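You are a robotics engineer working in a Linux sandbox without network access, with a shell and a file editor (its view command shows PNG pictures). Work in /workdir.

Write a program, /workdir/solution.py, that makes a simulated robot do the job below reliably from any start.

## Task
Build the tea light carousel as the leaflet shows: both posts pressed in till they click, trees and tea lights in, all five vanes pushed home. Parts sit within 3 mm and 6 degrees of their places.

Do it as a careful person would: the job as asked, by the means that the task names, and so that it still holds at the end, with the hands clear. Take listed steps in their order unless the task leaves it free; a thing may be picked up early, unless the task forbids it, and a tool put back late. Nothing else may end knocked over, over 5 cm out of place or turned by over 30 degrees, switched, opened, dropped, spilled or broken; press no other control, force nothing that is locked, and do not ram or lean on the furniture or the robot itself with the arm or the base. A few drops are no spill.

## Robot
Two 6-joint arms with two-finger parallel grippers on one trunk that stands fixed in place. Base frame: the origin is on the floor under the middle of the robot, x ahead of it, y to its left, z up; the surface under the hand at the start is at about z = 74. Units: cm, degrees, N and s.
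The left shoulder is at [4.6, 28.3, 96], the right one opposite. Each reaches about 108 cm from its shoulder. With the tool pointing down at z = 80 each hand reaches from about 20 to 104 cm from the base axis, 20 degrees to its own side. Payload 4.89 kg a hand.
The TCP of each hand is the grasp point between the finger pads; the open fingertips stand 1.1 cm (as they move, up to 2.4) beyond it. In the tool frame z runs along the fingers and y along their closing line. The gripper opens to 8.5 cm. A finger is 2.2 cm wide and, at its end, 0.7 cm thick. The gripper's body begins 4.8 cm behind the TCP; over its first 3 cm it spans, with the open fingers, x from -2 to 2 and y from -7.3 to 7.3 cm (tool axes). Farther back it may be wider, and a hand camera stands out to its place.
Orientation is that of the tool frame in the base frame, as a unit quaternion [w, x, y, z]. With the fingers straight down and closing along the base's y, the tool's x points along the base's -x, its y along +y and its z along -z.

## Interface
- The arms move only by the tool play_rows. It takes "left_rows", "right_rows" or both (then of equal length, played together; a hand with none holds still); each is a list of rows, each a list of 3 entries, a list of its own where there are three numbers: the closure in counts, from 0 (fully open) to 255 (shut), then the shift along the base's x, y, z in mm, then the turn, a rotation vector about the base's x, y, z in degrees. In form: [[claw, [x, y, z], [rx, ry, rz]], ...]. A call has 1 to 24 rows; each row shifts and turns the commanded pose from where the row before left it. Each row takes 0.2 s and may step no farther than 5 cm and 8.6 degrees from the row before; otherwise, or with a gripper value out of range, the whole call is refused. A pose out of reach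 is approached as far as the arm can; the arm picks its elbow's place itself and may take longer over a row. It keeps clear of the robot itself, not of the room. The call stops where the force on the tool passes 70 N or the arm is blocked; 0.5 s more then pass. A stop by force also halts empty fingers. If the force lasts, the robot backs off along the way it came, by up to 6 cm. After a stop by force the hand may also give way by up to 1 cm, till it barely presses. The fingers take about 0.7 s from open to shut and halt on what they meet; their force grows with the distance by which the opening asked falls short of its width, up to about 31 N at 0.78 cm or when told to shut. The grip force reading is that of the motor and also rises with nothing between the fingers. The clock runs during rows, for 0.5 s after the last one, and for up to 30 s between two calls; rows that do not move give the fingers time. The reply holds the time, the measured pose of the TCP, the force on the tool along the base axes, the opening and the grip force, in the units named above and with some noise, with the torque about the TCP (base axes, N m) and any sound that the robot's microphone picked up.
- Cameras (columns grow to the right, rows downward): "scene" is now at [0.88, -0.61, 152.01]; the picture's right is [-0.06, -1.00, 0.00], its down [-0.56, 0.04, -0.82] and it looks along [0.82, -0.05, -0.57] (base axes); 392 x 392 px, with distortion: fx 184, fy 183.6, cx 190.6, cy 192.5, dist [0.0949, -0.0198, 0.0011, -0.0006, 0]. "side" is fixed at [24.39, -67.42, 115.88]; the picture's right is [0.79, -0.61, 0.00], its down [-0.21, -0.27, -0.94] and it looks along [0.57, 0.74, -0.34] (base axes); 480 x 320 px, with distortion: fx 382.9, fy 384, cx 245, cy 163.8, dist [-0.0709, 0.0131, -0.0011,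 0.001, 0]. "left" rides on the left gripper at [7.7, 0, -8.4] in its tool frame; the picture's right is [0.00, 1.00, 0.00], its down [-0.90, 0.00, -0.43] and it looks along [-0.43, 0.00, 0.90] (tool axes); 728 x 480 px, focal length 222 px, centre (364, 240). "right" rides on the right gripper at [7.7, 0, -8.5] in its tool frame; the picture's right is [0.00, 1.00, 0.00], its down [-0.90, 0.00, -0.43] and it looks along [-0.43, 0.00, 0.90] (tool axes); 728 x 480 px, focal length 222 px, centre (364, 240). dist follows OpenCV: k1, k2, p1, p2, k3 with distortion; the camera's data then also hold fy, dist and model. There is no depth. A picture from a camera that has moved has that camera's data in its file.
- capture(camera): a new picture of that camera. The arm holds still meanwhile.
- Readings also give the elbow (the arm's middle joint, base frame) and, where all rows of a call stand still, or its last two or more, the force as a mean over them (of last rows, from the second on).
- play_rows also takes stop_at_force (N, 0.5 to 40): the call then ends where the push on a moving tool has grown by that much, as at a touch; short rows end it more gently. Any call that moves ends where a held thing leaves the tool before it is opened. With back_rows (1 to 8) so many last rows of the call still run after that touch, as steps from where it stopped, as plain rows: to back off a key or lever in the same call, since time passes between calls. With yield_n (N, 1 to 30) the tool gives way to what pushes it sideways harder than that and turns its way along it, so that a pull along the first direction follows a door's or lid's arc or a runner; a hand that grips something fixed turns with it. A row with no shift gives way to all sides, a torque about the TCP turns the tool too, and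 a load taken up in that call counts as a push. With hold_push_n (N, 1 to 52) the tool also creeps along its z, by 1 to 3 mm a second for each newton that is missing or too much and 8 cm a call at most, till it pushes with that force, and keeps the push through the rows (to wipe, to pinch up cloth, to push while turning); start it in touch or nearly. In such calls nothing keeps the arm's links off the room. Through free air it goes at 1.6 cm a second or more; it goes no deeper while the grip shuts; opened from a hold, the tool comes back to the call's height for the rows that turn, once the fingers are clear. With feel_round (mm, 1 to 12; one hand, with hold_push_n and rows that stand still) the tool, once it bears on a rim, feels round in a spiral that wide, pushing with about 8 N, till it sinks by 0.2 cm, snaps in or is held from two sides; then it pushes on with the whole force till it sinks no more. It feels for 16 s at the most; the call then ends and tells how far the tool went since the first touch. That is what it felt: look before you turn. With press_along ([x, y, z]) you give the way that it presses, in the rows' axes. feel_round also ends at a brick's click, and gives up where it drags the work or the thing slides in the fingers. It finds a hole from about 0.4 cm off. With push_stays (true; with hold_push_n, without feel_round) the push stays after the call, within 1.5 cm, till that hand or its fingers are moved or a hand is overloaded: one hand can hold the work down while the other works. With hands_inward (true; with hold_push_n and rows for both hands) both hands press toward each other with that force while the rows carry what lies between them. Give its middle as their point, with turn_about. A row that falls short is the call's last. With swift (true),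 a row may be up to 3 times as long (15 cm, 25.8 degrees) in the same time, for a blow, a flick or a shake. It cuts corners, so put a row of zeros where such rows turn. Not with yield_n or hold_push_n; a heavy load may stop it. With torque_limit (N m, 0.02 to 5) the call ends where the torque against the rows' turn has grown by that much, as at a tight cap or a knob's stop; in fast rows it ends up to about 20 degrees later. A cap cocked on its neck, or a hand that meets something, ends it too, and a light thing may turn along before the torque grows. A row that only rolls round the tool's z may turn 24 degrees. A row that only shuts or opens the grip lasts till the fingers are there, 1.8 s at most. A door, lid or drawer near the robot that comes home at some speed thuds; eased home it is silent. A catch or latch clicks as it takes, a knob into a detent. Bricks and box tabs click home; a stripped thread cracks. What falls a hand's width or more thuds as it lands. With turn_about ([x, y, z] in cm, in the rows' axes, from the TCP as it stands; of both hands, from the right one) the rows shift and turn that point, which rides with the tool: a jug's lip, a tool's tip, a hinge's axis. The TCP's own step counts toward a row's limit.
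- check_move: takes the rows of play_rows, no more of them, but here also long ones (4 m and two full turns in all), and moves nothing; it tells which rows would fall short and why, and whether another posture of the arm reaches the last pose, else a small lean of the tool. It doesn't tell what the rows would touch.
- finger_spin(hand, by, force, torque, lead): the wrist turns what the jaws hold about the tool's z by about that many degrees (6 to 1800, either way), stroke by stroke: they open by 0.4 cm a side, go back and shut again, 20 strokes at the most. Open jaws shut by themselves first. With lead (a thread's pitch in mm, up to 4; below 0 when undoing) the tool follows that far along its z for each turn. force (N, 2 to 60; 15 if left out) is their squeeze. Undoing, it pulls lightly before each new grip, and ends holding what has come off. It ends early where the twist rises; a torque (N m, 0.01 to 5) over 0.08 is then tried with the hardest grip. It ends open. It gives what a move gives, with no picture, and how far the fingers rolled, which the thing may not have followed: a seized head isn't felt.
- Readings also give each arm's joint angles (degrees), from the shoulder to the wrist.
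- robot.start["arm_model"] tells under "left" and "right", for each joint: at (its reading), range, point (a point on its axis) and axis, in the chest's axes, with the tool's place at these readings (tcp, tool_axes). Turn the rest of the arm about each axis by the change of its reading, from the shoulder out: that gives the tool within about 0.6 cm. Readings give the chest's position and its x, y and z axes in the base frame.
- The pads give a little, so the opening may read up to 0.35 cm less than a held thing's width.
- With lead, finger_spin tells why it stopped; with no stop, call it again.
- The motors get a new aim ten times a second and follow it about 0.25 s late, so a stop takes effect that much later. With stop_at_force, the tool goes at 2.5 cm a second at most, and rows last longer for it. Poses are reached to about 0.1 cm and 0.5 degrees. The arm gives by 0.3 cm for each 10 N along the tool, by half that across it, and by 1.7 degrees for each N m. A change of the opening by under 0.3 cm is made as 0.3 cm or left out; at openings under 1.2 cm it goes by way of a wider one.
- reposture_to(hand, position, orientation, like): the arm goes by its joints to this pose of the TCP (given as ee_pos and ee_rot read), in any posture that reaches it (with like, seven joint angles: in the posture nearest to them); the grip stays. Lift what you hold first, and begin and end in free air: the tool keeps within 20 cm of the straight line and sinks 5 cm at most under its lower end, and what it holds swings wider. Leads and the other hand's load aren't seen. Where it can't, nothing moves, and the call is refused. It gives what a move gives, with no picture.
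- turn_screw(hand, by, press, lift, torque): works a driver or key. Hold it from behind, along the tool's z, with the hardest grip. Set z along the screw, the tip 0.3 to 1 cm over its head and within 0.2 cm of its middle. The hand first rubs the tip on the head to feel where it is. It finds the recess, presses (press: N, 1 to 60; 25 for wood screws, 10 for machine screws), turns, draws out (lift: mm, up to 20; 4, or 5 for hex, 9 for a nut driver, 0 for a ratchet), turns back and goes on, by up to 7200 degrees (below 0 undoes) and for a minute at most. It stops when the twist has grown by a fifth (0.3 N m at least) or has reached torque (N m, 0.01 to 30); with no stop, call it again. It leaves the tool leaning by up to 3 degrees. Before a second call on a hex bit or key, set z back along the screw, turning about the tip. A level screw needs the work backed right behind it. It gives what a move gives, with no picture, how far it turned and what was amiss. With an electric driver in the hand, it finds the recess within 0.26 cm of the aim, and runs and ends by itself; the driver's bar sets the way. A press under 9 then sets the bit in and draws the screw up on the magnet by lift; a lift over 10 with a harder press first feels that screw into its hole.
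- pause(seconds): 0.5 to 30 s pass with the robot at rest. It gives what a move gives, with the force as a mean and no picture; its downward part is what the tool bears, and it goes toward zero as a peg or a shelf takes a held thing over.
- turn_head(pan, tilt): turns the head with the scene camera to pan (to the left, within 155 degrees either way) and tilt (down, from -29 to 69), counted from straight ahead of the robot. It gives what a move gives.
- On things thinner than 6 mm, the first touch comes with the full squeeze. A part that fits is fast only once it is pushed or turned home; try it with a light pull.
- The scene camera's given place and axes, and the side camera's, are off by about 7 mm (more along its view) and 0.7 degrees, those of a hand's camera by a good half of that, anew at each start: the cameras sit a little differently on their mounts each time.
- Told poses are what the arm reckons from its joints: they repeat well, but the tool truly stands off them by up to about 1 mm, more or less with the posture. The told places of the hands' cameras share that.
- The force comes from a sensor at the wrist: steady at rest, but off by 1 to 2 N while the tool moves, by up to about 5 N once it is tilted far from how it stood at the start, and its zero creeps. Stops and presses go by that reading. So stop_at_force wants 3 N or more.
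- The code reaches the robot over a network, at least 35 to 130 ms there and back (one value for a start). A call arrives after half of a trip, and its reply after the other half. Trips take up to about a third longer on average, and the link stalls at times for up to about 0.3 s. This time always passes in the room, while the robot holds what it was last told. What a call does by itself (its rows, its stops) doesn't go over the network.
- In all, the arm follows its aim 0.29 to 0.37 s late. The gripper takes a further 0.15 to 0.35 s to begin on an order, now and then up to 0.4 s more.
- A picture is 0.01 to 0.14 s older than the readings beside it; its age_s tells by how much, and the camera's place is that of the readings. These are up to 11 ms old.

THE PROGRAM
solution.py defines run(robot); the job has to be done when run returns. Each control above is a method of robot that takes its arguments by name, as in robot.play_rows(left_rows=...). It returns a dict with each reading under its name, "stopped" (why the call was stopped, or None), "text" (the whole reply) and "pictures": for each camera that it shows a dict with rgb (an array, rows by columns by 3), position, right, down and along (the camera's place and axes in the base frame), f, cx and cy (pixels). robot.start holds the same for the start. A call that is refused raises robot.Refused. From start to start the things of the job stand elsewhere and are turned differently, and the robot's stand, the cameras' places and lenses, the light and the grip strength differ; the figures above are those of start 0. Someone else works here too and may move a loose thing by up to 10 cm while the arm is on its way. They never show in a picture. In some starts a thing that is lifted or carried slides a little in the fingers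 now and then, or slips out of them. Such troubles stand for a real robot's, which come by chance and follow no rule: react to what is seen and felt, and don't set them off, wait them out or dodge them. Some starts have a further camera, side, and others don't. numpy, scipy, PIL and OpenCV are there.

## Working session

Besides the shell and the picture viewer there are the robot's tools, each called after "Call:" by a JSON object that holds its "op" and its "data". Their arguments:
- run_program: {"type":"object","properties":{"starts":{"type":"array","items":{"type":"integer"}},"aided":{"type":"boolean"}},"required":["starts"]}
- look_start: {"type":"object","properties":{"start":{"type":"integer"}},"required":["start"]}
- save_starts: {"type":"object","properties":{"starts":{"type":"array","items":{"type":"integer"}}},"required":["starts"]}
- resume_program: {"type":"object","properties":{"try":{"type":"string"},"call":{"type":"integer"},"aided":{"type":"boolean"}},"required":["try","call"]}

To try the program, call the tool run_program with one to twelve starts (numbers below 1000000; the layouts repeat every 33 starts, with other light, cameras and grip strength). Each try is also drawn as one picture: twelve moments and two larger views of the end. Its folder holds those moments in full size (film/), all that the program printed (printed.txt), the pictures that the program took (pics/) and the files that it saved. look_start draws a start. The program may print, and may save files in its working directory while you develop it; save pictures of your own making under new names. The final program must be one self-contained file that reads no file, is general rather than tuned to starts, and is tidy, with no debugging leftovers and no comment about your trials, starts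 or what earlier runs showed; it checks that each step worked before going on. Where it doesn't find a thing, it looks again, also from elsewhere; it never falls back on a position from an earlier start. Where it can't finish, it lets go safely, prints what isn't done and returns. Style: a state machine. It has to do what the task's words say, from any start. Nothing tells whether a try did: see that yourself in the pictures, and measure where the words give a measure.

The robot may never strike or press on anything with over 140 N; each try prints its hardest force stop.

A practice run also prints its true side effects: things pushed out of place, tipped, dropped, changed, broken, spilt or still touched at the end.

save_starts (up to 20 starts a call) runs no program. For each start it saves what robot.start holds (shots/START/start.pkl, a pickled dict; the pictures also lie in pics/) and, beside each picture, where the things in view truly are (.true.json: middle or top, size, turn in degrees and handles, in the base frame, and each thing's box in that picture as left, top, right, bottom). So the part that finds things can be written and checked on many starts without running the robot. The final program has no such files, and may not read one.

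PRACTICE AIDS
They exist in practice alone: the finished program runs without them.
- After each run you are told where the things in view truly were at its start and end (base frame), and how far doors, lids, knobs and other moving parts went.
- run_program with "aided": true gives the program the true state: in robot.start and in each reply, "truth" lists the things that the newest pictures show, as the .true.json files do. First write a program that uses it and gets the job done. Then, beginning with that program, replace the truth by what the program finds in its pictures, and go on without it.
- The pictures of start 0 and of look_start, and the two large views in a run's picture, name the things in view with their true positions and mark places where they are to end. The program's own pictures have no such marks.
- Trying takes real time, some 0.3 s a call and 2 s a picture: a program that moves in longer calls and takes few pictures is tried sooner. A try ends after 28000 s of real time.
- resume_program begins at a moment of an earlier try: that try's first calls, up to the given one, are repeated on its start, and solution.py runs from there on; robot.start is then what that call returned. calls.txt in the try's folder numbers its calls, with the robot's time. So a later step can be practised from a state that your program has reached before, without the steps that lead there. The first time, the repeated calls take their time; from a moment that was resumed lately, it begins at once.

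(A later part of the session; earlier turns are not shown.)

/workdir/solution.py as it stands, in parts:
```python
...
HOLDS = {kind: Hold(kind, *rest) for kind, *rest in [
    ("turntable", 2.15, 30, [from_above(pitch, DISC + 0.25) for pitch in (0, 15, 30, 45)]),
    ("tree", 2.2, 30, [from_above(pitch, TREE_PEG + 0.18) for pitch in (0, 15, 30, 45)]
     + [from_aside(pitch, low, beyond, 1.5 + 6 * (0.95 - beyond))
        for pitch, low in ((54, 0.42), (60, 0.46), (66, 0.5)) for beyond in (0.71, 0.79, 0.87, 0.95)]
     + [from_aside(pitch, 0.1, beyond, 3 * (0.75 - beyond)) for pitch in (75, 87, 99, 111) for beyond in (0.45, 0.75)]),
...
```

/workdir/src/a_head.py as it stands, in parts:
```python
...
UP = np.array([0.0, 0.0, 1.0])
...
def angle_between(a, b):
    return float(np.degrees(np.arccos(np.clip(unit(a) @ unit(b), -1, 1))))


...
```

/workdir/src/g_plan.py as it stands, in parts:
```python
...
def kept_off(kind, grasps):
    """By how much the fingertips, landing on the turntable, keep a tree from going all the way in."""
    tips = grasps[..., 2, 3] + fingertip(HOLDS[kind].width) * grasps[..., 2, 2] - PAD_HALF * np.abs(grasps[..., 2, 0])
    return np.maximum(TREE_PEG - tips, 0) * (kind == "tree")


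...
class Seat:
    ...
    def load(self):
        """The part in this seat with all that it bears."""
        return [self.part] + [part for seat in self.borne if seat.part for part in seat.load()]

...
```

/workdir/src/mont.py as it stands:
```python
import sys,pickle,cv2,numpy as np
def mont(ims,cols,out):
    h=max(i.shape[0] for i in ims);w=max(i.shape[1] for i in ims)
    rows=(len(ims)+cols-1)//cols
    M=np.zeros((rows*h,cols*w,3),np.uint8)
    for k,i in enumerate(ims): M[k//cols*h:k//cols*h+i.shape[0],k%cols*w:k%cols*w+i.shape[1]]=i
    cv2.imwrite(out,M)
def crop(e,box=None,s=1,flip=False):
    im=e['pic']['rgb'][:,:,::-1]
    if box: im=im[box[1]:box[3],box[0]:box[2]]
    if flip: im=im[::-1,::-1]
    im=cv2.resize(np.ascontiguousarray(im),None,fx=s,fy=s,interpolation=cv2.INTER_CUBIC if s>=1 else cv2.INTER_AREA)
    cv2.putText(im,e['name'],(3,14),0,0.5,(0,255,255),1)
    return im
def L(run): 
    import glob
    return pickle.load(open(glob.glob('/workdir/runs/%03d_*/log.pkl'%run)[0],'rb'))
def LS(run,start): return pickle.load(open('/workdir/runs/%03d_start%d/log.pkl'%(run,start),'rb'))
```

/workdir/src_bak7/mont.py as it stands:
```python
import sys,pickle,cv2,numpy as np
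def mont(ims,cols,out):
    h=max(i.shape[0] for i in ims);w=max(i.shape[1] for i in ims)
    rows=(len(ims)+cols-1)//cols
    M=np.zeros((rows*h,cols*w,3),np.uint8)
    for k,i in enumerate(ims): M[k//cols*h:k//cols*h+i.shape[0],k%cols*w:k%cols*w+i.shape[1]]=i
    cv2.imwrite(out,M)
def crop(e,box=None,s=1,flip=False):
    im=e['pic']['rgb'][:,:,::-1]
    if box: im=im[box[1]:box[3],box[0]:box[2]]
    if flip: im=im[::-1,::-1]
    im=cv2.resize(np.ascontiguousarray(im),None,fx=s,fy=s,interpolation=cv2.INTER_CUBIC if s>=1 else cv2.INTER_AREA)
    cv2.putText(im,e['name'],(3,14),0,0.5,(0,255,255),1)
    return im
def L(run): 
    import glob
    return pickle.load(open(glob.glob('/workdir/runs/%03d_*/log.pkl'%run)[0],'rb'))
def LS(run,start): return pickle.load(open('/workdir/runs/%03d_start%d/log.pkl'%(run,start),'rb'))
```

```bash
cd /workdir/src && cat g_plan.py z_debug.py; cat t_out.py t_rad.py x6.py x7.py lg.sh rep.py t_find.py
```

```text
# --------------------------------------------------------------------------- grasps and seats

SLACK = 1.1                # how much wider than the part the fingers open
APPROACH = 4.0             # the last stretch to a part, along the fingers
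HOVER = 1.0                # how far before its seat a part is lined up
CUP_SQUEEZE = 0.38         # a tea light's thin cup gets only this much, for about 8 N
SIDE_PLAY = {"light": 0.2, "hub": 0.4, "vane": 0.3}


def from_above(pitch, low):
    """A grip on an upright part with the pads' lowest corner at height low, just before the axis."""
    before = np.interp(pitch, [0, 20, 45], [PAD_HALF, 0.4, 0.3])
    return from_aside(pitch, low, 2 * PAD_HALF * np.cos(np.radians(pitch)) - before, abs(pitch - 25) / 40)


def from_aside(pitch, low, beyond, cost):
    """A grip with the pads' lowest corner at height low and their other corner that far beyond the axis."""
    c, s = np.cos(np.radians(pitch)), np.sin(np.radians(pitch))
    return pitch, (beyond - PAD_HALF * c, 0, low + PAD_HALF * s), cost


def by_edges(pitch, depth, cost):
    """A grip on a vane's straight edges with the pads' lowest corner that far below its middle plane."""
    return pitch, (5.9, 0, PAD_HALF * abs(np.sin(np.radians(pitch))) - depth), cost


class Hold:
    """The grips that suit a kind of part, as tool poses (grip, side, 4, 4) in its frame.

    A grip is given as the tool's pitch, the place of the fingertips and a cost.
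    """

    def __init__(self, kind, width, sides, grips):
        self.width, self.spins = width, np.array([yawed(360 / sides * side) for side in range(sides)])
        self.closed = width - CUP_SQUEEZE if kind == "light" else 0.0
        self.least = max(width - 0.55, self.closed + 0.1)
        balls = gripper_balls(width + SLACK)
        poses, costs = [], []
        for pitch, tip, cost in grips:
            for roll in (0, 180):
                R = tool_turn(0, pitch, roll)
                pose = frame(R, np.array(tip) - fingertip(width) * R[:, 2])
                if np.min(SHAPES[kind].distance(carry(pose, balls[:, :3])) - balls[:, 3]) > 0.2:
                    poses.append(pose)
                    costs.append(cost + roll / 180 * (5.0 if kind == "vane" else 0.7))
        self.poses, self.costs = self.spins @ np.array(poses)[:, None], np.array(costs)[:, None]


HOLDS = {kind: Hold(kind, *rest) for kind, *rest in [
    ("turntable", 2.15, 30, [from_above(pitch, DISC + 0.25) for pitch in (0, 15, 30, 45)]),
    ("tree", 2.2, 30, [from_above(pitch, TREE_PEG + 0.18) for pitch in (0, 15, 30, 45)]
     + [from_aside(pitch, low, beyond, 1.5 + 6 * (0.95 - beyond))
        for pitch, low in ((54, 0.42), (60, 0.46), (66, 0.5)) for beyond in (0.71, 0.79, 0.87, 0.95)]
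     + [from_aside(pitch, 0.1, beyond, 3 * (0.75 - beyond)) for pitch in (75, 87, 99, 111) for beyond in (0.45, 0.75)]),
    ("light", 3.8, 30, [from_above(pitch, 0.6) for pitch in (0, 15, 30, 45)]),
    ("post", 1.4, 30, [from_aside(pitch, low, beyond, abs(pitch - 45) / 30 + 1.5 * (1.5 - beyond))
                       for pitch in (30, 45, 60, 75, 90) for low in (6.5, 9.0) for beyond in (1.5, 0.65)]),
    ("bridge", 2.6, 2, [from_above(pitch, 0.15) for pitch in (0, 10, 20, 30, 40)]),
    ("spindle", 1.0, 30, [from_aside(pitch, 11.2, beyond, abs(pitch - 55) / 30 + 1.5 * (1.4 - beyond))
                          for pitch in (30, 42, 55, 68, 85) for beyond in (1.4, 0.44)]),
    ("hub", 5.2, 30, [from_above(pitch, 0.3) for pitch in (0, 15, 30, 45)]),
    ("vane", 3.6, 1, [by_edges(pitch, 0.55 + abs(pitch) / 150, abs(pitch - 6) / 12) for pitch in (-12, 0, 6, 12, 18, 24)]
     + [by_edges(0, 0.3, 2.0), by_edges(0, 0.12, 4.0)])]}


def kept_off(kind, grasps):
    """By how much the fingertips, landing on the turntable, keep a tree from going all the way in."""
    tips = grasps[..., 2, 3] + fingertip(HOLDS[kind].width) * grasps[..., 2, 2] - PAD_HALF * np.abs(grasps[..., 2, 0])
    return np.maximum(TREE_PEG - tips, 0) * (kind == "tree")


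def backed(tool, by):
    """Tool poses drawn back along the fingers."""
    return tool @ frame(None, (0, 0, -by))


def strain(arm, tools, width, skip, give=0.0):
    """How tight the worst of a series (step, ..., 4, 4) of tool poses is in reach and room; infinite where it fails."""
    cost = np.full(tools.shape[1:-2], np.inf)
    within = arm.kinematics.solve(tools)[1].min(0) > 0.3 - give
    if within.any():
        _, reach, gaps = arm.judge(tools[:, within], width, skip)
        tight = 3 * np.exp(-reach / 2) + np.exp(-gaps / 0.4).sum(0)
        cost[within] = np.where(gaps.min(0) > -0.05 - give, tight, np.inf).max(0)
    return cost


def delivery_strain(arm, part, grasps, seat, give=0.0):
    """The strain of taking a part to its seat with these grasps, letting go and drawing back."""
    width, short = HOLDS[part.kind].width, kept_off(part.kind, grasps) * (seat.depth > 0)
    grasps = shifted(grasps, (short + 0.1 * (short > 0))[..., None] * UP)
    tools = np.array([stop @ grasps for stop in seat.stops()])
    leaving = np.array([backed(tools[-1], by) for by in (0, APPROACH / 2, APPROACH)])
    cost = np.maximum(strain(arm, tools, width, [part], give), strain(arm, leaving, width + SLACK, [part], give))
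    return np.where(short < 0.4 + give / 2, cost, np.inf)


class Plan:
    """The best grasp by which an arm can take a part to a seat or, without one, just hold it."""

    def __init__(self, arm, part, seat=None):
        self.arm, self.part, self.seat, self.cost = arm, part, seat, np.inf
        hold = HOLDS[part.kind]
        ends = [part.pose] + [part.pose @ END_FOR_END] * (part.kind == "spindle" and part.tilt > 45)
        takings = [hold.costs + strain(arm, np.array([backed(pose @ hold.poses, by) for by in (0, APPROACH / 2, APPROACH)]),
                                       hold.width + SLACK, [part]) for pose in ends]
        if np.isinf(takings).all():
            return
        delivery = delivery_strain(arm, part, hold.poses, seat) if seat else np.zeros(hold.poses.shape[:2])
        last_roll = arm.kinematics.solve((seat.goal if seat else part.pose) @ hold.poses)[0][..., 5]
        for pose, taking in zip(ends, takings):
            first_roll = arm.kinematics.solve(pose @ hold.poses)[0][..., 5]
            for spin in range(0, len(hold.spins), len(hold.spins) // seat.symmetry) if seat else [0]:
                costs = taking + np.roll(delivery, -spin, 1) + np.abs(first_roll - np.roll(last_roll, -spin, 1)) / 200
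                if costs.min() < self.cost:
                    self.cost, self.pose = costs.min(), pose
                    self.grasp = hold.poses[np.unravel_index(costs.argmin(), costs.shape)]


def cheapest(plans):
    """The best of some plans, or None if none of them works."""
    best = min(plans, key=lambda plan: plan.cost, default=None)
    return best if best and np.isfinite(best.cost) else None


class Push:
    """The best pose from which an arm's shut fingertips, starting at a spot, can push a part the given way.

    A vane jams unless it is pushed along its middle, so it is met with one edge of the fingers.
    """

    TURNS = np.array([tool_turn(yaw, pitch, roll) for pitch in (0, 10, 20, 30)
                      for yaw in range(-90, 91, 30) for roll in range(-80, 100, 20)])
    EDGES = gripper_balls(0)[:8, :3][np.abs(gripper_balls(0)[:8, 1]) > 0] - 0.75 * UP

    def __init__(self, arm, seat, spot, way):
        self.arm, self.seat = arm, seat
        ways = unit(way) @ self.TURNS
        costs = 6 * np.abs(np.arccos(ways[:, 2]) - np.arccos(-UP @ unit(way))) + self.TURNS[:, 2, 2] + 1
        contacts = np.tile(fingertip(0) * UP, (len(ways), 1))
        if seat.kind == "vane":
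            contacts = self.EDGES[np.argmax(ways @ self.EDGES.T, 1)]
            costs += np.abs(np.degrees(np.arctan2(np.abs(ways[:, 1]), np.abs(ways[:, 0]))) - 35) ** 2 / 150
        tools = np.array([frame(R, spot - R @ contact) for R, contact in zip(self.TURNS, contacts)])
        costs += strain(arm, np.array([shifted(tools, by) for by in (0, way, APPROACH * UP)]), 0.0, [seat.part])
        costs += np.abs(arm.kinematics.solve(tools)[0][:, 5] - arm.kinematics.solve(arm.aim)[0][5]) / 200
        self.cost, self.tool = costs.min(), tools[costs.argmin()]


class Seat:
    """The place of one part in the frame of the part that bears it, and how deep it goes in there.

    A part in a tight seat is fitted to the pictures as one with its bearer.
    """

    def __init__(self, kind, bearer, place, depth, symmetry=30, tight=False):
        self.kind, self.bearer, self.place, self.depth = kind, bearer, place, depth
        self.symmetry, self.tight = symmetry, tight
        self.part, self.home = None, False
        self.borne = []
        if bearer:
            bearer.borne.append(self)

    @property
    def goal(self):
        return self.bearer.part.pose @ self.place

    @property
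    def rest(self):
        """The pose of the part once it is let go."""
        return self.goal @ VANE_SAG if self.kind == "vane" else self.goal

    @property
    def way_out(self):
        return self.goal[:3, 0 if self.kind == "vane" else 2]

    @property
    def bearing(self):
        """The heading at which the seat lies from its bearer's axis."""
        return heading((self.goal - self.bearer.part.pose)[:3, 3])

    def drawn(self, by):
        return shifted(self.goal, by * self.way_out)

    def stops(self):
        return [self.drawn(by) for by in (self.depth + HOVER + 1.5, self.depth, 0)]

    def load(self):
        """The part in this seat with all that it bears."""
        return [self.part] + [part for seat in self.borne if seat.part for part in seat.load()]

    def body(self):
        return [self.part] + [seat.part for seat in self.borne if seat.part and seat.tight]

    def move(self, pose):
        change = pose @ inverse(self.part.pose)
        for part in self.load():
            part.pose = change @ part.pose

    def misfit(self, pose):
        """By how many cm and degrees a part at this pose is off the seat."""
        middle = Thing(self.kind, pose).centre
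        off = carry(pose, middle) - carry(self.rest, middle)
        along = off @ self.way_out
        across = np.linalg.norm(off - along * self.way_out) - SIDE_PLAY.get(self.kind, 0.1)
        return max(abs(along), across), angle_between(pose[:3, 2], self.rest[:3, 2])


class RestingPlace:
    """A free spot on the mat where a part can be put down, to be taken up again in a better way."""

    depth, way_out, bearer, part = 0.0, UP, None, None

    def __init__(self, part, spot, yaw):
        lying = part.kind in ("post", "spindle") or (part.kind == "tree" and part.tilt > 45)
        R = turn([0, 0, yaw]) @ turn([0, LYING_TILT[part.kind] if lying else 0, 0])
        balls = part.shape.balls
        height = {"vane": 0.75, "post": 1.5, "spindle": 1.5}.get(part.kind, -np.min(balls[:, :3] @ R[2] - balls[:, 3]))
        self.goal = frame(R, spot - R @ part.centre * [1, 1, 0] + height * UP)
        self.kind, self.symmetry = part.kind, len(HOLDS[part.kind].spins)

    def drawn(self, by):
        return shifted(self.goal, by * UP)

    def stops(self):
        return [self.drawn(by) for by in (HOVER + 1.5, 0.1)]


def roomy_spots(room, part):
    """A few spots on the mat that have room for a part, nearest the robot's middle first."""
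    grid = lattice(*(np.arange(3 - half, half - 2.9, 2.0) for half in MAT_HALF), [0.0])
    spots = carry(room.board.pose, grid)
    room_round = np.min([room.clutter_distance(spots + 0.5 * UP)]
                        + [other.clearance(spots + 0.5 * UP, cap=20.0) for other in room.others(part)], 0)
    spare = room_round - np.linalg.norm(part.half)
    score = np.where(spare > 0.8, np.minimum(spare, 5.0) - np.linalg.norm(spots[:, :2], axis=1) / 10, -np.inf)
    for _ in range(5):
        if np.isfinite(score.max()):
            spot = spots[score.argmax()]
            score[np.linalg.norm(spots - spot, axis=1) < 7] = -np.inf
            yield spot


def resting_places(room, part):
    yaws = (180, 150, 210, 120, 240) if part.kind in LYING_TILT else (0,) if part.kind == "vane" else (90,)
    return (RestingPlace(part, spot, yaw) for spot in roomy_spots(room, part) for yaw in yaws)


def leaflet():
    """The seats in the leaflet's order, from the base up."""
    base = Seat("base", None, None, 0)
    turntable = Seat("turntable", base, yawed(90, BEARING_TOP * UP), PIN, symmetry=2)
    trees = [Seat("tree", turntable, frame(None, (x, 0, DISC - TREE_PEG)), TREE_PEG, tight=True) for x in (-TREE_SPAN, TREE_SPAN)]
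    lights = [Seat("light", base, frame(None, (x, 0, 0)), CUP_RIM) for x in (-CUP_SPAN, CUP_SPAN)]
    posts = [Seat("post", base, frame(None, (0, y, -POST_PEG)), POST_PEG, tight=True) for y in (-POST_SPAN, POST_SPAN)]
    bridge_height = POST_SHOULDER - POST_PEG
    bridge = Seat("bridge", base, yawed(90, bridge_height * UP), POST_PEG, symmetry=2, tight=True)
    spindle = Seat("spindle", base, frame(None, SPINDLE_FOOT * UP), bridge_height + BRIDGE_THICKNESS - SPINDLE_FOOT)
    hub = Seat("hub", spindle, frame(None, (SPINDLE_LENGTH - HUB_BORE) * UP), HUB_BORE)
    vanes = [Seat("vane", hub, slot_frame(i) @ frame(None, (-SLOT_DEPTH, 0, 0)), SLOT_DEPTH, symmetry=1, tight=True) for i in range(5)]
    return [base, turntable, *trees, *lights, *posts, bridge, spindle, hub, *vanes]


# ---- development wrapper
import pickle, time, os, traceback
np.set_printoptions(suppress=True, linewidth=200, precision=2)
RESUME = None
STOP = 5
LOG = open('log.txt', 'w'); DBG = dict(n=0, truth=[], views=[], fits=[], t0=time.time(), sim=0)
def note(*a): print(*a, file=LOG, flush=True)
class Spy:
    def __init__(s, r): s.r = r; s.Refused = r.Refused; s.start = r.start
    def play_rows(s, **k):
        o = s.r.play_rows(**k); DBG['n'] += 1; DBG['sim'] = o['time']; h = 'left' if 'left_rows' in k else 'right'
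        ex = [l for l in o['text'].split('\n') if not l.startswith(('time', 'left', 'right', 'chest', 'head'))]
        if o['stopped'] or ex or DBG.get('v'): note('    #%d' % DBG['n'], h[0], len(k[h + '_rows']), o[h + '_ee_pos'], o.get(h + '_mean force', o[h + '_force']), 'w', o[h + '_width'], (o['stopped'] or '')[:60], ' | '.join(ex)[:100] if not o['stopped'] else '')
        return o
    def capture(s, **k):
        o = s.r.capture(**k); DBG['n'] += 1; DBG['truth'] = o.get('truth') or []; return o
_pic = Arm.picture
def _picture(s):
    v = _pic(s); v.n = DBG['n']; v.hand = s.hand; cv2.imwrite('v%03d.png' % v.n, v.rgb[:, :, ::-1].astype(np.uint8)); return v
Arm.picture = _picture
_play = Arm.play
def _p(s, poses, still=0, touch=None):
    poses = list(poses); q0 = s.kinematics.solve(s.aim)[0]; r = _play(s, poses, still, touch)
    if poses and r and not touch and DBG['state'] not in ('PRESS',):
        d, a = apart(poses[-1], s.pose)
        if d > 0.3 or a > 1.5:
            q, m = s.kinematics.solve(np.array(poses)); note('    #%d OFF %.2f %.1f' % (DBG['n'], d, a), len(poses), 'from', q0.round(), 'want', poses[-1][:3, 3], q[-1].round(), 'm%.1f' % m.min(), 'got', s.pose[:3, 3], s.kinematics.solve(s.pose)[0].round(), s.reading[s.hand + '_joint angles'], [l for l in s.reading['text'].split('\n') if 'allow' in l or 'short' in l])
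    return r
Arm.play = _p
def true_of(kind, p):
    c = [t for t in DBG['truth'] if kind in t['name'].split()[-1]]
    if not c: return ''
    t = min(c, key=lambda t: np.linalg.norm(p - t['centre'])); return 'true %s t%s y%s' % (np.array(t['centre']), t.get('tilt'), t.get('yaw'))
def plain(sh): return [(m.kind, m.pose.copy()) for m in sh.members] if isinstance(sh, Group) else [(next(k for k in SHAPES if SHAPES[k] is sh), np.eye(4))]
_fit = fit; _settle = settle; _best = best_fit; depth = [0]
def rec(tag, sh, guess, views, others, res, prior=None):
    if depth[0] or not views: return
    m = plain(sh); th = Thing(m[0][0], res[0] @ m[0][1]); g = Thing(m[0][0], guess @ m[0][1])
    DBG['fits'].append(dict(tag=tag, state=DBG['state'], members=m, guess=guess, prior=prior, pose=res[0], support=res[1], others=[(o.kind, o.pose.copy()) for o in others], views=[(v.n, v.hand, v.tool, v.eye.mount.copy(), v.width, v.f, v.centre, v.eye.cast) for v in views], truth=DBG['truth']))
    note('   f%d %s %s%s v%s s%.2f %s t%.1f y%.0f d%s r%.1f' % (len(DBG['fits']) - 1, tag, th.kind, '+%d' % (len(m) - 1) if len(m) > 1 else '', [v.n for v in views], res[1], th.middle, th.tilt, heading(th.pose[:3, 0]), th.middle - g.middle, apart(th.pose, g.pose)[1]), true_of(th.kind, th.middle))
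def nested(f, *a):
    depth[0] += 1
    try: return f(*a)
    finally: depth[0] -= 1
def fit(sh, guess, views, prior, sigmas=FINE, others=()):
    r = nested(_fit, sh, guess, views, prior, sigmas, others); rec('fit', sh, guess, views, others, r, prior); return r
def best_fit(sh, guesses, views, prior, sigmas, others):
    r = nested(_best, sh, guesses, views, prior, sigmas, others); rec('best', sh, min(guesses, key=lambda g: apart(g, r[0])[1]), views, others, r, prior); return r
def settle(kind, rough, views, others):
    r = nested(_settle, kind, rough, views, others)
    if DBG['state'] != 'IDENTIFY' or r[1] > 0.4: rec('settle', SHAPES[kind], rough, views, others, r)
    return r
def snapshot(j):
    P = j.room.parts; r = j.room
    return dict(room=(r.table, r.table_edge, r.board.pose, r.clutter_corner), parts=[(p.kind, p.pose.copy()) for p in P], seats=[(P.index(s.part) if s.part in P else None, s.home) for s in j.seats], arms=[(a.eye.mount, a.eye.cast, a.claw, a.aim) for a in j.arms], arm=j.arms.index(j.arm))
def restore(j, folder, call):
    D = pickle.load(open('/workdir/runs/%s/dbg.pkl' % folder, 'rb')); d = D['snaps'][call]; r = j.room
    r.table, r.table_edge, b, r.clutter_corner = d['room']; r.board = Thing('board', b); r.clutter = D['clutter'].astype(np.float32); r.parts = [Thing(k, frame(Rotation.from_matrix(T[:3, :3]).as_matrix(), T[:3, 3])) for k, T in d['parts']]
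    for s, (i, h) in zip(j.seats, d['seats']): s.part = None if i is None else r.parts[i]; s.home = h
    for a, x in zip(j.arms, d['arms']): a.eye.mount, a.eye.cast, a.claw, a.aim = x
    j.arm = j.arms[d['arm']]; j.calibrated = True; DBG['n'] = call
def run(robot):
    spy = Spy(robot); state = State.FIND_BOARD; snaps = {}
    resumed = robot.start.get('time', 9) > 1
    if resumed:
        spy.start = dict(pickle.load(open('/workdir/runs/%s/dbg.pkl' % RESUME[0], 'rb'))['start'], **robot.start); spy.start.update({k: v for k, v in robot.pause(seconds=0.5).items()})
    j = Job(spy)
    if resumed: restore(j, *RESUME); DBG['n'] += 1; state = State.CHOOSE
    try:
        while state is not State.DONE:
            DBG['state'] = state.name; DBG['v'] = state.name in ('INSERT', 'PRESS', 'TURN_HUB', 'PRESS_ON_TOP', 'PUSH_HOME')
            if state is State.CHOOSE: snaps[DBG['n']] = snapshot(j)
            note('#%d %s sim%.0f real%.0f' % (DBG['n'], state.name, DBG['sim'], time.time() - DBG['t0']))
            n = j.setbacks; last = state; state = j.step(state)
            if j.setbacks > n: note('  !!! SETBACK in', last.name, j.setbacks)
            if last is State.CHOOSE and j.plan: note('   plan', j.arm.hand, j.part.kind, j.part.middle, '->', j.seat.goal[:3, 3], 'cost %.1f pitch %.0f' % (j.plan.cost, angle_between(j.plan.grasp[:3, 2], -UP)))
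            if last is State.ALIGN and state is State.INSERT: note('   target', j.tool_at(j.seat.depth)[:3, 3], 'way', j.seat.way_out)
            if last is State.INSERT and state is State.ALIGN: note('  !!! MISS', j.part.kind); print('miss', j.part.kind, end='; ')
            if j.setbacks > STOP or time.time() - DBG['t0'] > 4200: print('too long'); break
    except Exception:
        print(traceback.format_exc()[-700:]); note(traceback.format_exc())
    print('calls %d sim %.0f real %.0f' % (DBG['n'], DBG['sim'], time.time() - DBG['t0']))
    pickle.dump(dict(snaps=snaps, fits=DBG['fits'], clutter=j.room.clutter.astype(np.float16), start={k: v for k, v in spy.start.items() if k != 'pictures'}), open('dbg.pkl', 'wb'))
exec(open('/workdir/src/rep.py').read())
np.set_printoptions(suppress=True,precision=2,linewidth=200)
for s in (23,99,0):
    D=dbg(36,s)['fits']
    for i,f0 in enumerate(D[:300]):
        if f0['state'] not in('INSPECT','CHECK') or f0['members'][0][0]!='hub' or len(f0['members'])<6: continue
        f=getfit(36,s,i); V=f['V']; hub=Thing('hub',f['pose']); places=[slot_frame(k)@frame(None,(-SLOT_DEPTH,0,0)) for k in range(5)]
        vanes=[Thing('vane',hub.pose@p@VANE_SAG) for p in places]
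        for it in range(2):
            sup=[]
            for v in vanes:
                v.pose,q=fit(v.shape,v.pose,V,leeway((0.3,0.1,0.1),(2,1.5),1.0,v.pose),WIDE[2:],f['O']+[hub]+[w for w in vanes if w is not v]); sup.append(q)
            hub.pose,q=fit(hub.shape,hub.pose,V,leeway(0.15,0.5,0.7),WIDE[2:],f['O']+vanes)
        out=[(inverse(hub.pose@p)@v.pose)[0,3] for p,v in zip(places,vanes)]
        rad=[np.linalg.norm(v.middle-hub.middle)-5.37 for v in vanes]
        T=f['truth']; h=np.array([t for t in T if 'hub' in t['name']][0]['centre'])
        tr=[min((np.linalg.norm(v.middle-t['centre']),np.linalg.norm(h-t['centre'])-5.37) for t in T if 'vane' in t['name'])[1] for v in vanes]
        print(s,i,f['state'][:3],np.array(out),np.array(tr),np.array(sup),'%.2f'%q)
import pickle,sys,numpy as np
D=pickle.load(open('/workdir/runs/%03d_start%s/dbg.pkl'%(int(sys.argv[1]),sys.argv[2]),'rb'))
hi=int(sys.argv[3]) if len(sys.argv)>3 else 9999
seen=set();names={}
for f in D['fits']:
    n=max(v[0] for v in f['views'])
    if n in seen or n>hi or f['state'] in('FIND','PICK','IDENTIFY'): continue
    T=f['truth']; hub=[t for t in T if t['name'].endswith('hub')]
    if not hub or hub[0]['centre'][2]<90: continue
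    seen.add(n); h=np.array(hub[0]['centre']); row={}
    for t in T:
        if 'vane' in t['name'] and t['centre'][2]>90:
            d=np.array(t['centre'])-h
            row[round(np.degrees(np.arctan2(d[1],d[0]))-hub[0]['yaw']+360+0)%360]=(np.linalg.norm(d),d[2])
    print(n,f['state'][:5],'t%s'%hub[0]['tilt'],' '.join('%d:%.2f/%.1f'%(k,*row[k]) for k in sorted(row)))

# ---- experiment
def tr(j, tag):
    T = j.robot.r.capture(camera='scene').get('truth') or []
    hub = [t for t in T if t['name'].endswith('hub')][0]; h = np.array(hub['centre']); row = {}
    for t in T:
        if 'vane' in t['name'] and t['centre'][2] > 90:
            d = np.array(t['centre']) - h
            row[int(round((heading(d) - hub['yaw']) / 72)) % 5] = (np.linalg.norm(d), d[2])
    note('X', tag, h, 'y%d t%d' % (hub['yaw'], hub['tilt']), ' '.join('%.2f/%.1f' % row[k] for k in sorted(row)), j.arm.force)
_grip = Arm.grip
def grip(self, width):
    if width == 0 and DBG['state'] == 'PICK':
        note('X open', self.claw, self.width, self.reading[self.hand + '_grip_force'])
        for w in (3.85, 3.78, 3.72, 3.66, 3.6, 3.5, 3.4):
            _grip(self, w); self.play([], still=3)
            note('X', w, self.claw, self.width, self.reading[self.hand + '_grip_force'], [l for l in self.reading['text'].split('\n') if not l.startswith(('time', 'left', 'right', 'chest', 'head'))])
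            _grip(self, 4.9)
        _grip(self, 3.66)
        note('X', self.claw, self.width, self.reading[self.hand + '_grip_force'])
    else: _grip(self, width)
Arm.grip = grip
_check = Job.check
def check(self):
    s = _check(self)
    return State.DONE if all(x.home for x in self.seats if x.kind == 'light') else s
Job.check = check
# lg.sh RUN START FROM TO [pattern to drop]
awk -v a=$3 -v b=$4 '/^#/{n=substr($1,2)+0} n>=a&&n<=b' /workdir/runs/$(printf %03d $1)_start$2/log.txt | grep -v -E "${5:-^$}" | sed -e 's/ true / T/' -e 's/  */ /g' -e 's/\[ /[/g' -e 's/ sim[0-9]* real[0-9]*//' -e 's/stopped in row \([0-9]*\).*/STOP\1/' | awk '/^#/{printf "%s ", $0; next}{print}' | cut -c1-${6:-170}
exec(open('/workdir/src/dev.py').read())
def folder(run,start): return '/workdir/runs/%03d_start%d'%(run,start)
_D={}
def dbg(run,start):
    if (run,start) not in _D: _D[run,start]=pickle.load(open(folder(run,start)+'/dbg.pkl','rb'))
    return _D[run,start]
def mkview(run,start,t):
    n,hand,tool,mount,width,f,centre,cast=t
    fs=glob.glob(folder(run,start)+'/v%03d.png'%n)
    v=View.__new__(View); v.eye=Eye(); v.eye.mount=mount; v.eye.cast=cast; v.tool,v.width,v.f,v.centre=tool,width,f,centre
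    v.rgb=cv2.imread(fs[0])[:,:,::-1].astype(np.float32); v.n=n; return v
def getfit(run,start,i):
    f=dict(dbg(run,start)['fits'][i]); f['V']=[mkview(run,start,t) for t in f['views']]
    f['O']=[Thing(*o) for o in f['others']]; f['shape']=Group([Thing(*m) for m in f['members']]); return f
def tile(ims,cols):
    while len(ims)%cols: ims.append(ims[0]*0)
    return np.vstack([np.hstack(ims[i:i+cols]) for i in range(0,len(ims),cols)])
def show(run,start,ids,out='/workdir/v/o.png',size=(420,340),cols=3,scale=None):
    ims=[]
    for i in ids:
        f=getfit(run,start,i)
        for v in f['V']: ims.append(overlay(v,[(f['shape'],f['pose'])],scale=scale,size=size,name='f%d v%d'%(i,v.n)))
    cv2.imwrite(out,tile(ims,min(cols,len(ims))))
if __name__=='__main__' and len(sys.argv)>3 and sys.argv[0].endswith('rep.py'): show(int(sys.argv[1]),int(sys.argv[2]),list(map(int,sys.argv[3:])))
exec(open('/workdir/src/dev.py').read())
N=dict(base=1,turntable=1,bridge=1,hub=1,vane=5,tree=2,light=2,post=2,spindle=1)
for s in map(int,sys.argv[2:]):
    eyes,V,tr=load(s,cal=int(sys.argv[1])); vs=[v for n,v in V.items() if n[0]=='s']
    t=time.time(); room=Room(); ok=room.find_board(vs); votes=room.votes_round_board(vs,19,46); room.map_clutter(vs)
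    out='%d board %s yaw %.1f edge %.1f %.1fs:'%(s,(room.board.pose[:2,3]-[80.4,0]-BOARD[s]).round(2),heading(room.board.pose[:3,0]),room.table_edge-room.board.pose[0,3],time.time()-t)
    for k in N:
        f=room.identify(k,N[k],votes,vs); out+=' '+k[:3]
        for p in f:
            m=p.middle; c=[x for x in tr if k in x['name'] and np.linalg.norm(m-x['centre'])<2.5]
            out+=' %.1f'%np.linalg.norm(m-c[0]['centre'])+(' t%.0f/%d'%(p.tilt,c[0]['tilt']) if abs(p.tilt-c[0]['tilt'])>5 else '') if c else ' GHOST'+str(m.round().astype(int))
        if len(f)<N[k]: out+=' MISSING'
    print(out,'%.0fs'%(time.time()-t))
    h=(room.clutter<0).sum(2)*0.4; cv2.imwrite('/workdir/v/clut%d.png'%s,cv2.resize(cv2.applyColorMap(np.clip(h*20,0,255).astype(np.uint8),cv2.COLORMAP_TURBO)[::-1,::-1],None,fx=1.2,fy=1.2,interpolation=0))
    if int(sys.argv[1]): pickle.dump((room.table_edge,room.board.pose,room.clutter,room.clutter_corner,[(p.kind,p.pose) for p in room.parts]),open('/workdir/v/room%d.pkl'%s,'wb'))
```

```bash
cd /workdir/src && cat t_short.py && python3 t_short.py 2>&1 | cut -c1-260 | tail -20; ls /workdir/runs | tail -12; cat > t_sup.py <<'E'
import pickle,glob,numpy as np,collections
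S=collections.defaultdict(list)
for fn in glob.glob('/workdir/runs/036_*/dbg.pkl'):
    for f in pickle.load(open(fn,'rb'))['fits']:
        if f['state'] in('PICK','ALIGN') and len(f['members'])==1 and not np.allclose(f['members'][0][1],np.eye(4)): S[f['state'],f['members'][0][0]].append(f['support'])
        elif f['state'] in('FIND','CHECK') and f['tag']=='settle': S[f['state'],f['members'][0][0]].append(f['support'])
        elif f['state']=='ALIGN': S['bearer',f['members'][0][0]].append(f['support'])
for k in sorted(S): print(k,len(S[k]),np.percentile(S[k],[0,10,50,100]).round(2))
E
python3 t_sup.py; grep -h "plan .* tree" /workdir/runs/036*/log.txt | awk '{print $NF}' | tr '\n' ' '
```

```text
import re,glob,collections
dep=dict(turntable=.9,tree=.7,light=.4,post=1.2,bridge=1.2,spindle=10.19,hub=1.3)
R=collections.defaultdict(list)
for fn in glob.glob('/workdir/runs/036*/log.txt'):
    L=open(fn).read().split('\n'); kind=None
    for i,l in enumerate(L):
        if l.startswith('   plan'): kind=l.split()[2]
        if l.startswith('   target') and kind in dep:
            z=float(re.findall(r'[-\d.]+',l)[2])
            for j in range(i+1,i+9):
                if 'stopped in row' in L[j]:
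                    R[kind].append(round(float(re.findall(r'[-\d.]+',L[j])[4])-z+dep[kind],2)); break
for k in R: print(k,sorted(R[k]))
turntable [0.03, 0.03, 0.04, 0.06, 0.09, 0.09, 0.77]
tree [-0.2, -0.16, -0.14, -0.12, -0.11, -0.11, -0.1, -0.05, -0.04, -0.04, 0.15, 0.26, 0.27, 0.27, 0.29, 0.31, 0.31, 0.42, 0.48, 0.52, 0.58, 0.62, 0.64, 0.66, 0.67]
light [0.06, 0.06, 0.11, 0.12, 0.12, 0.15, 0.16, 0.16, 0.19, 0.21, 0.22, 0.23]
post [0.13, 0.14, 0.14, 0.15, 0.16, 0.16, 0.16, 0.16, 0.17, 0.18, 0.18, 0.25]
bridge [-0.24, -0.09, -0.07, -0.05, -0.04, 0.05, 0.39, 0.44, 0.93, 0.94, 0.94, 1.14]
spindle [-0.06, 0.0, 0.03, 0.04, 1.48, 10.0, 10.07, 10.1, 10.1, 10.12, 10.12, 10.13, 10.13, 10.14, 10.14]
hub [0.1, 0.1, 0.12, 1.12, 1.13, 1.13, 1.14, 1.15, 1.15, 1.15, 1.15, 1.15, 1.27]
032_start33
033_start33
034_start33
035_start33
036_start0
036_start1
036_start22
036_start23
036_start5
036_start99
037_start99
038_start5
('ALIGN', 'bridge') 12 [0.7  0.7  0.72 0.78]
('ALIGN', 'hub') 13 [0.57 0.61 0.61 0.89]
('ALIGN', 'light') 12 [0.72 0.73 0.77 0.83]
('ALIGN', 'post') 12 [0.84 0.85 0.88 0.89]
('ALIGN', 'spindle') 15 [0.79 0.8  0.81 0.88]
('ALIGN', 'tree') 25 [0.61 0.75 0.78 0.84]
('ALIGN', 'turntable') 7 [0.55 0.64 0.71 0.72]
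('ALIGN', 'vane') 30 [0.57 0.72 0.76 0.84]
('CHECK', 'bridge') 6 [0.7  0.72 0.75 0.8 ]
('CHECK', 'hub') 3 [0.7  0.71 0.73 0.73]
('CHECK', 'light') 12 [0.78 0.78 0.81 0.84]
('CHECK', 'post') 12 [0.8  0.81 0.85 0.86]
('CHECK', 'spindle') 4 [0.71 0.71 0.74 0.78]
('CHECK', 'tree') 16 [0.37 0.41 0.77 0.8 ]
('CHECK', 'turntable') 6 [0.77 0.78 0.8  0.82]
('CHECK', 'vane') 76 [0.75 0.77 0.8  0.82]
('FIND', 'bridge') 6 [0.76 0.8  0.86 0.9 ]
('FIND', 'hub') 5 [0.18 0.46 0.88 0.89]
('FIND', 'light') 14 [0.13 0.45 0.87 0.91]
('FIND', 'post') 12 [0.73 0.74 0.81 0.83]
('FIND', 'spindle') 10 [0.29 0.33 0.71 0.78]
('FIND', 'tree') 16 [0.66 0.72 0.78 0.85]
('FIND', 'turntable') 6 [0.77 0.78 0.83 0.85]
('FIND', 'vane') 17 [0.76 0.83 0.86 0.89]
('PICK', 'bridge') 6 [0.76 0.78 0.84 0.87]
('PICK', 'hub') 4 [0.8  0.8  0.82 0.89]
('PICK', 'light') 12 [0.64 0.67 0.78 0.86]
('PICK', 'post') 12 [0.83 0.83 0.85 0.87]
('PICK', 'spindle') 5 [0.79 0.79 0.81 0.83]
('PICK', 'tree') 16 [0.67 0.69 0.8  0.84]
('PICK', 'turntable') 6 [0.72 0.74 0.8  0.87]
('PICK', 'vane') 17 [0.63 0.66 0.76 0.83]
('bearer', 'base') 58 [0.68 0.73 0.78 0.89]
('bearer', 'hub') 30 [0.47 0.54 0.6  0.81]
('bearer', 'turntable') 23 [0.71 0.74 0.77 0.8 ]
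30 30 87 54 30 30 30 30 30 99 54 15 30 30 30 30 
```

```bash
cd /workdir/runs && grep -E "plan .* tree" 036*/log.txt | cut -c1-150; cd ../src; python3 - <<'E'
exec(open('/workdir/src/dev.py').read())
h=HOLDS['tree']
for p,c in zip(h.poses[:,0],h.costs[:,0]):
    print('%.0f roll%d cost %.1f kept %.2f'%(angle_between(p[:3,2],-UP), p[1,1]<0, c, kept_off('tree',p)),end=' | ')
E
```

```text
036_start0/log.txt:   plan left tree [77.83 34.05 77.34] -> [84.23 -2.9  78.  ] cost 1.1 pitch 30
036_start0/log.txt:   plan left tree [81.97 17.15 77.1 ] -> [83.72  2.88 77.91] cost 1.1 pitch 30
036_start1/log.txt:   plan left tree [85.5  43.82 74.99] -> [69.97 -9.   76.19] cost 2.1 pitch 87
036_start1/log.txt:   plan right tree [67.37 -9.06 75.74] -> [83.58 -2.71 77.96] cost 3.8 pitch 54
036_start1/log.txt:   plan left tree [81.53 17.64 77.44] -> [84.3   2.94 77.93] cost 0.9 pitch 30
036_start1/log.txt:   plan left tree [84.14  1.85 80.71] -> [84.33  2.96 77.88] cost 1.5 pitch 30
036_start1/log.txt:   plan left tree [84.18  1.81 80.73] -> [84.41  2.95 77.85] cost 1.4 pitch 30
036_start22/log.txt:   plan left tree [78.32 34.45 77.42] -> [84.04 -2.82 77.9 ] cost 1.0 pitch 30
036_start22/log.txt:   plan left tree [75.55 26.71 77.41] -> [83.84  2.97 77.82] cost 1.0 pitch 30
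036_start23/log.txt:   plan left tree [85.95 52.34 74.92] -> [74.7  26.91 76.23] cost 2.2 pitch 99
036_start23/log.txt:   plan left tree [72.09 26.97 75.77] -> [88.58 12.94 77.94] cost 4.7 pitch 54
036_start23/log.txt:   plan left tree [86.88 28.3  77.03] -> [89.23  7.17 77.99] cost 1.4 pitch 15
036_start5/log.txt:   plan left tree [86.24 25.14 77.6 ] -> [ 84.41 -12.88  77.96] cost 1.0 pitch 30
036_start5/log.txt:   plan left tree [73.67 17.68 77.45] -> [83.36 -7.2  77.98] cost 0.9 pitch 30
036_start99/log.txt:   plan left tree [78.15 33.91 77.48] -> [84.   -2.88 77.9 ] cost 1.1 pitch 30
036_start99/log.txt:   plan left tree [82.1  16.88 77.43] -> [83.71  2.93 77.87] cost 0.9 pitch 30
0 roll0 cost 0.6 kept 0.00 | 0 roll1 cost 1.3 kept 0.00 | 15 roll0 cost 0.2 kept 0.00 | 15 roll1 cost 0.9 kept 0.00 | 30 roll0 cost 0.1 kept 0.00 | 30 roll1 cost 0.8 kept 0.00 | 45 roll0 cost 0.5 kept 0.00 | 45 roll1 cost 1.2 kept 0.00 | 54 roll0 cost 2.9 kept 0.28 | 54 roll1 cost 3.6 kept 0.28 | 54 roll0 cost 2.5 kept 0.28 | 54 roll1 cost 3.2 kept 0.28 | 54 roll0 cost 2.0 kept 0.28 | 54 roll1 cost 2.7 kept 0.28 | 54 roll0 cost 1.5 kept 0.28 | 54 roll1 cost 2.2 kept 0.28 | 60 roll0 cost 2.9 kept 0.24 | 60 roll1 cost 3.6 kept 0.24 | 60 roll0 cost 2.5 kept 0.24 | 60 roll1 cost 3.2 kept 0.24 | 60 roll0 cost 2.0 kept 0.24 | 60 roll1 cost 2.7 kept 0.24 | 60 roll0 cost 1.5 kept 0.24 | 60 roll1 cost 2.2 kept 0.24 | 66 roll0 cost 2.9 kept 0.20 | 66 roll1 cost 3.6 kept 0.20 | 66 roll0 cost 2.5 kept 0.20 | 66 roll1 cost 3.2 kept 0.20 | 66 roll0 cost 2.0 kept 0.20 | 66 roll1 cost 2.7 kept 0.20 | 66 roll0 cost 1.5 kept 0.20 | 66 roll1 cost 2.2 kept 0.20 | 75 roll0 cost 0.9 kept 0.60 | 75 roll1 cost 1.6 kept 0.60 | 75 roll0 cost 0.0 kept 0.60 | 75 roll1 cost 0.7 kept 0.60 | 87 roll0 cost 0.9 kept 0.60 |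 87 roll1 cost 1.6 kept 0.60 | 87 roll0 cost 0.0 kept 0.60 | 87 roll1 cost 0.7 kept 0.60 | 99 roll0 cost 0.9 kept 0.60 | 99 roll1 cost 1.6 kept 0.60 | 99 roll0 cost 0.0 kept 0.60 | 99 roll1 cost 0.7 kept 0.60 | 111 roll0 cost 0.9 kept 0.60 | 111 roll1 cost 1.6 kept 0.60 | 111 roll0 cost 0.0 kept 0.60 | 111 roll1 cost 0.7 kept 0.60 | 
```

```bash
cd /workdir/src; head -c 1500 dev.py
```

```text
import sys,pickle,glob,time,os
from scipy.optimize import least_squares
sys.path.insert(0,'/workdir/src')
from mont import L,mont
def build(*names):
    return ''.join(open('/workdir/src/%s.py'%n).read() for n in names)
exec(build(*[n for n in ('a_head','b_shapes','c_view','d_find','e_room','f_arm','g_plan','h_job') if os.path.exists('/workdir/src/%s.py'%n)]))
def overlay(view,items,scale=4,size=None,centre=None,name=''):
    """items: (shape,pose)"""
    P=[];K=[];W=[]
    for sh,T in items:
        p,_,_,k=sh.seen_from(carry(inverse(T),view.pose[:3,3])); P.append(view.project(carry(T,p)));K.append(k);W.append(carry(T,p))
    P=np.vstack(P);K=np.hstack(K)
    ok=(P[:,0]>0)&(P[:,0]<728)&(P[:,1]>0)&(P[:,1]<480)
    if not ok.any(): ok[:]=True
    lo,hi=P[ok].min(0)-10,P[ok].max(0)+10
    c=(lo+hi)/2 if centre is None else np.array(centre)
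    if size is None: size=(int((hi-lo)[0]*scale),int((hi-lo)[1]*scale))
    elif scale is None: scale=min(size[0]/(hi-lo)[0],size[1]/(hi-lo)[1])
    M=np.array([[scale,0,size[0]/2-scale*c[0]],[0,scale,size[1]/2-scale*c[1]]])
    im=cv2.warpAffine(np.ascontiguousarray(view.rgb[:,:,::-1].astype(np.uint8)),M,size,flags=cv2.INTER_CUBIC)
    vis=view.shows(np.vstack(W))
    for p,k,o in zip(P@M[:,:2].T+M[:,2],K,vis):
        if np.abs(p).max()<1e4: cv2.circle(im,(int(p[0]*16),int(p[1]*16)),14,[(255,0,255),(0,255,0),(0,255,255),(255,255,0)][k] if o else (128,128,128),-1,cv2.LINE_AA,4)
    cv2.putText(im,name,(3,14),0,0.5,(0,255,255),1)
    return i
```

```bash
cd /workdir/src; n=$(grep -n "pitch 54" ../runs/036_start23/log.txt | cut -d: -f1); sed -n "$n,+48p" ../runs/036_start23/log.txt | sed -e 's/ true / T/' -e 's/  */ /g' -e 's/\[ /[/g' -e 's/ sim[0-9]* real[0-9]*//' -e 's/stopped in row \([0-9]*\).*/STOP\1/' | cut -c1-150; echo ======; n=$(grep -n "pitch 54" ../runs/036_start1/log.txt | cut -d: -f1); sed -n "$n,+34p" ../runs/036_start1/log.txt | sed -e 's/ true / T/' -e 's/  */ /g' -e 's/\[ /[/g' -e 's/ sim[0-9]* real[0-9]*//' -e 's/stopped in row \([0-9]*\).*/STOP\1/' | cut -c1-150
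```

```text
 plan left tree [72.09 26.97 75.77] -> [88.58 12.94 77.94] cost 4.7 pitch 54
#106 AIM
 f51 best base v[108, 110] s0.85 [88.9 10.01 76.38] t0.7 y1 d[0.06 -0.02 0.02] r0.0 T[88.9 10. 76.4] t0 y-90.0
 f52 best turntable v[108, 110] s0.81 [88.9 10.04 78.56] t0.0 y95 d[-0.01 0. -0.01] r0.2 T[88.9 10. 78.6] t0 y-86.0
#110 FIND
 f53 settle tree v[112, 114] s0.85 [72.01 26.98 75.74] t99.2 y14 d[-0.07 0.01 -0.02] r2.4 T[72.1 27. 75.8] t99 y-102.0
#114 PICK
 f54 fit tree v[116] s0.79 [71.95 27. 75.76] t99.0 y14 d[-0.06 0.02 0.01] r0.2 T[72.1 27. 75.8] t99 y-102.0
 f55 fit tree v[112, 114, 116] s0.82 [72.01 26.99 75.74] t99.2 y14 d[-0. 0.01 0. ] r0.0 T[72.1 27. 75.8] t99 y-102.0
 f56 fit tree v[120] s0.67 [71.95 27.1 78.08] t98.4 y18 d[-0.09 0.04 0.02] r1.0 T[72.3 27.1 78.2] t99 y-102.0
#120 TRANSPORT
#123 ALIGN
 f57 fit tree v[125] s0.61 [88.55 13.03 82.31] t0.1 y-85 d[-0. 0.04 0.07] r0.2 T[88.6 13. 82. ] t2 y58.0
 f58 best turntable v[125] s0.74 [88.76 10.02 78.56] t0.1 y95 d[-0.13 -0.02 -0. ] r0.4 T[88.9 10. 78.6] t0 y-86.0
 target [88.4 14.6 81.33] way [0. -0. 1.]
#125 INSERT
 #126 l 5 [88.45, 14.59, 81.6] [-1.35, 0.62, -1.79] w 2.21 
 #127 l 11 [88.45, 14.66, 80.78] [-1.3, 0.9, -1.2] w 2.21 STOP9
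#127 RELEASE
#130 CHECK
 f59 best base v[132, 134] s0.82 [88.86 10. 76.39] t0.7 y1 d[-0.04 -0.01 0.01] r0.2 T[88.9 10. 76.4] t0 y-90.0
 f60 best turntable+1 v[132, 134] s0.75 [88.88 10.05 78.6 ] t0.1 y97 d[0.15 0.04 0.03] r2.2 T[88.9 10. 78.6] t0 y-84.0
 f61 settle tree v[132, 134] s0.79 [88.53 12.94 80.58] t0.5 y94 d[0. 0. 0.] r2.8 T[88.6 12.9 80.5] t0 y57.0
#134 CHOOSE
 plan left tree [86.88 28.3 77.03] -> [89.23 7.17 77.99] cost 1.4 pitch 15
#134 AIM
 f62 best base v[136, 138] s0.84 [88.8 10.02 76.35] t0.7 y1 d[-0.06 0.02 -0.04] r0.3 T[88.9 10. 76.4] t0 y-90.0
 f63 best turntable+1 v[136, 138] s0.78 [88.79 10.03 78.59] t0.1 y97 d[-0.03 -0.04 0.03] r0.3 T[88.9 10. 78.6] t0 y-84.0
#138 FIND
 f64 settle tree v[140, 142] s0.79 [86.97 28.12 77.49] t0.2 y-152 d[0.1 -0.19 0.46] r6.0 T[87. 28.1 77.5] t0 y103.0
#142 PICK
 f65 fit tree v[144] s0.84 [87. 28.13 77.45] t0.1 y-152 d[0.02 0.02 -0.04] r0.2 T[87. 28.1 77.5] t0 y103.0
 f66 fit tree v[140, 142, 144] s0.80 [86.99 28.12 77.47] t0.1 y-152 d[0.01 0.01 -0.02] r0.1 T[87. 28.1 77.5] t0 y103.0
 f67 fit tree v[148] s0.84 [86.9 28.09 79.98] t0.6 y-151 d[0.06 -0.05 0.04] r0.5 T[86.9 28.1 80. ] t0 y103.0
#148 TRANSPORT
#149 ALIGN
 f68 fit tree v[151] s0.78 [89.1 7.13 82.29] t0.2 y-167 d[0.01 0. -0. ] r0.1 T[89.1 7.1 82.3] t1 y87.0
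 f69 best turntable+1 v[151] s0.71 [88.8 10.03 78.58] t0.2 y97 d[0.01 0. -0.01] r0.2 T[88.9 10. 78.6] t0 y-84.0
 target [89.03 7.85 82.06] way [0. 0. 1.]
#151 INSERT
 #152 l 5 [89.03, 7.81, 82.31] [-0.79, 0.42, -0.79] w 2.21 
 #153 l 11 [89.08, 7.74, 81.25] [-0.6, -0.1, 0.3] w 2.21 STOP11
#153 RELEASE
#156 CHECK
 f70 best base v[158, 160] s0.83 [88.85 9.98 76.31] t0.7 y1 d[0.05 -0.04 -0.03] r0.2 T[88.9 10. 76.4] t0 y-90.0
 f71 best turntable+2 v[158, 160] s0.73 [88.8 9.97 78.54] t0.4 y95 d[-0.05 -0.02 -0.01] r1.7 T[88.9 10. 78.6] t0 y-85.0
 f72 settle tree v[158, 160] s0.76 [89.06 7.11 80.52] t0.6 y94 d[-0. 0.02 -0.01] r1.7 T[89.1 7.1 80.5] t0 y88.0
#160 CHOOSE
 plan left light [69.57 -3.12 75.85] -> [95.76 10.06 76.74] cost 1.2 pitch 30
======
 plan right tree [67.37 -9.06 75.74] -> [83.58 -2.71 77.96] cost 3.8 pitch 54
#115 AIM
 f54 best base v[117, 119] s0.87 [83.92 0.06 76.33] t0.3 y-0 d[-0.06 -0.09 0.01] r0.4 T[83.9 0. 76.4] t0 y-90.0
 f55 best turntable v[117, 119] s0.80 [83.94 0.09 78.53] t0.1 y-98 d[0.04 0.02 -0.06] r0.3 T[83.9 0. 78.6] t0 y-98.0
#119 FIND
 f56 settle tree v[121, 124] s0.84 [67.32 -9.06 75.75] t99.6 y179 d[-0.05 0. 0. ] r0.8 T[67.4 -9.1 75.8] t99 y55.0
#124 PICK
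 f57 fit tree v[127] s0.88 [67.32 -9.05 75.74] t99.6 y179 d[-0. 0.01 -0. ] r0.1 T[67.4 -9.1 75.8] t99 y55.0
 f58 fit tree v[121, 124, 127] s0.85 [67.32 -9.06 75.75] t99.6 y179 d[-0. 0. -0.] r0.0 T[67.4 -9.1 75.8] t99 y55.0
 f59 fit tree v[131] s0.82 [67.31 -9.11 78.25] t100.1 y177 d[0.04 -0.01 0.02] r0.4 T[67.3 -9.2 78.3] t99 y55.0
#131 TRANSPORT
#132 ALIGN
 f60 fit tree v[134] s0.78 [83.64 -2.95 82.19] t0.4 y-74 d[0.03 -0.06 -0. ] r0.3 T[83.6 -2.9 82.2] t1 y92.0
 f61 best turntable v[134] s0.77 [83.95 0.11 78.55] t0.1 y-98 d[0. 0.02 0.02] r0.0 T[83.9 0. 78.6] t0 y-98.0
 target [83.95 -4.3 81.29] way [-0. -0. 1.]
#134 INSERT
 #135 r 5 [84.03, -4.33, 81.51] [1.69, 0.07, 0.8] w 2.2 
 #136 r 11 [84.03, -4.37, 81.21] [1.5, 0.2, 1.4] w 2.2 STOP5
 #137 r 5 [84.06, -4.3, 82.28] [1.41, 0.32, 0.41] w 2.2 
 !!! MISS tree
#137 ALIGN
 f62 fit tree v[139] s0.78 [83.59 -2.83 82.17] t0.4 y-74 d[0.01 -0.04 0. ] r0.1 T[83.5 -2.8 82.2] t1 y92.0
 f63 best turntable v[139] s0.78 [83.93 0.14 78.54] t0.1 y-98 d[-0.02 0.05 0.01] r0.1 T[83.9 0. 78.6] t0 y-97.0
 target [83.92 -4.23 81.28] way [-0. -0. 1.]
#139 INSERT
 #140 r 5 [83.92, -4.11, 81.61] [1.24, -0.32, 1.12] w 2.2 
 #141 r 11 [83.92, -4.15, 81.25] [1.5, -0.4, 1.5] w 2.2 STOP5
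 #142 r 5 [83.92, -4.12, 82.3] [1.53, 0.3, 0.76] w 2.2 
 !!! MISS tree
#142 ALIGN
 f64 fit tree v[144] s0.77 [83.54 -2.77 82.23] t0.1 y-74 d[0.01 -0.02 0. ] r0.1 T[83.5 -2.7 82.2] t1 y92.0
 f65 best turntable v[144] s0.79 [83.9 0.11 78.54] t0.1 y-98 d[-0.04 0.02 0.01] r0.1 T[83.9 0. 78.6] t0 y-96.0
 target [83.89 -4.24 81.28] way [-0. -0. 1.]
#144 INSERT
 #145 r 5 [83.92, -4.31, 81.52] [1.43, -0.45, 0.91] w 2.2 
```

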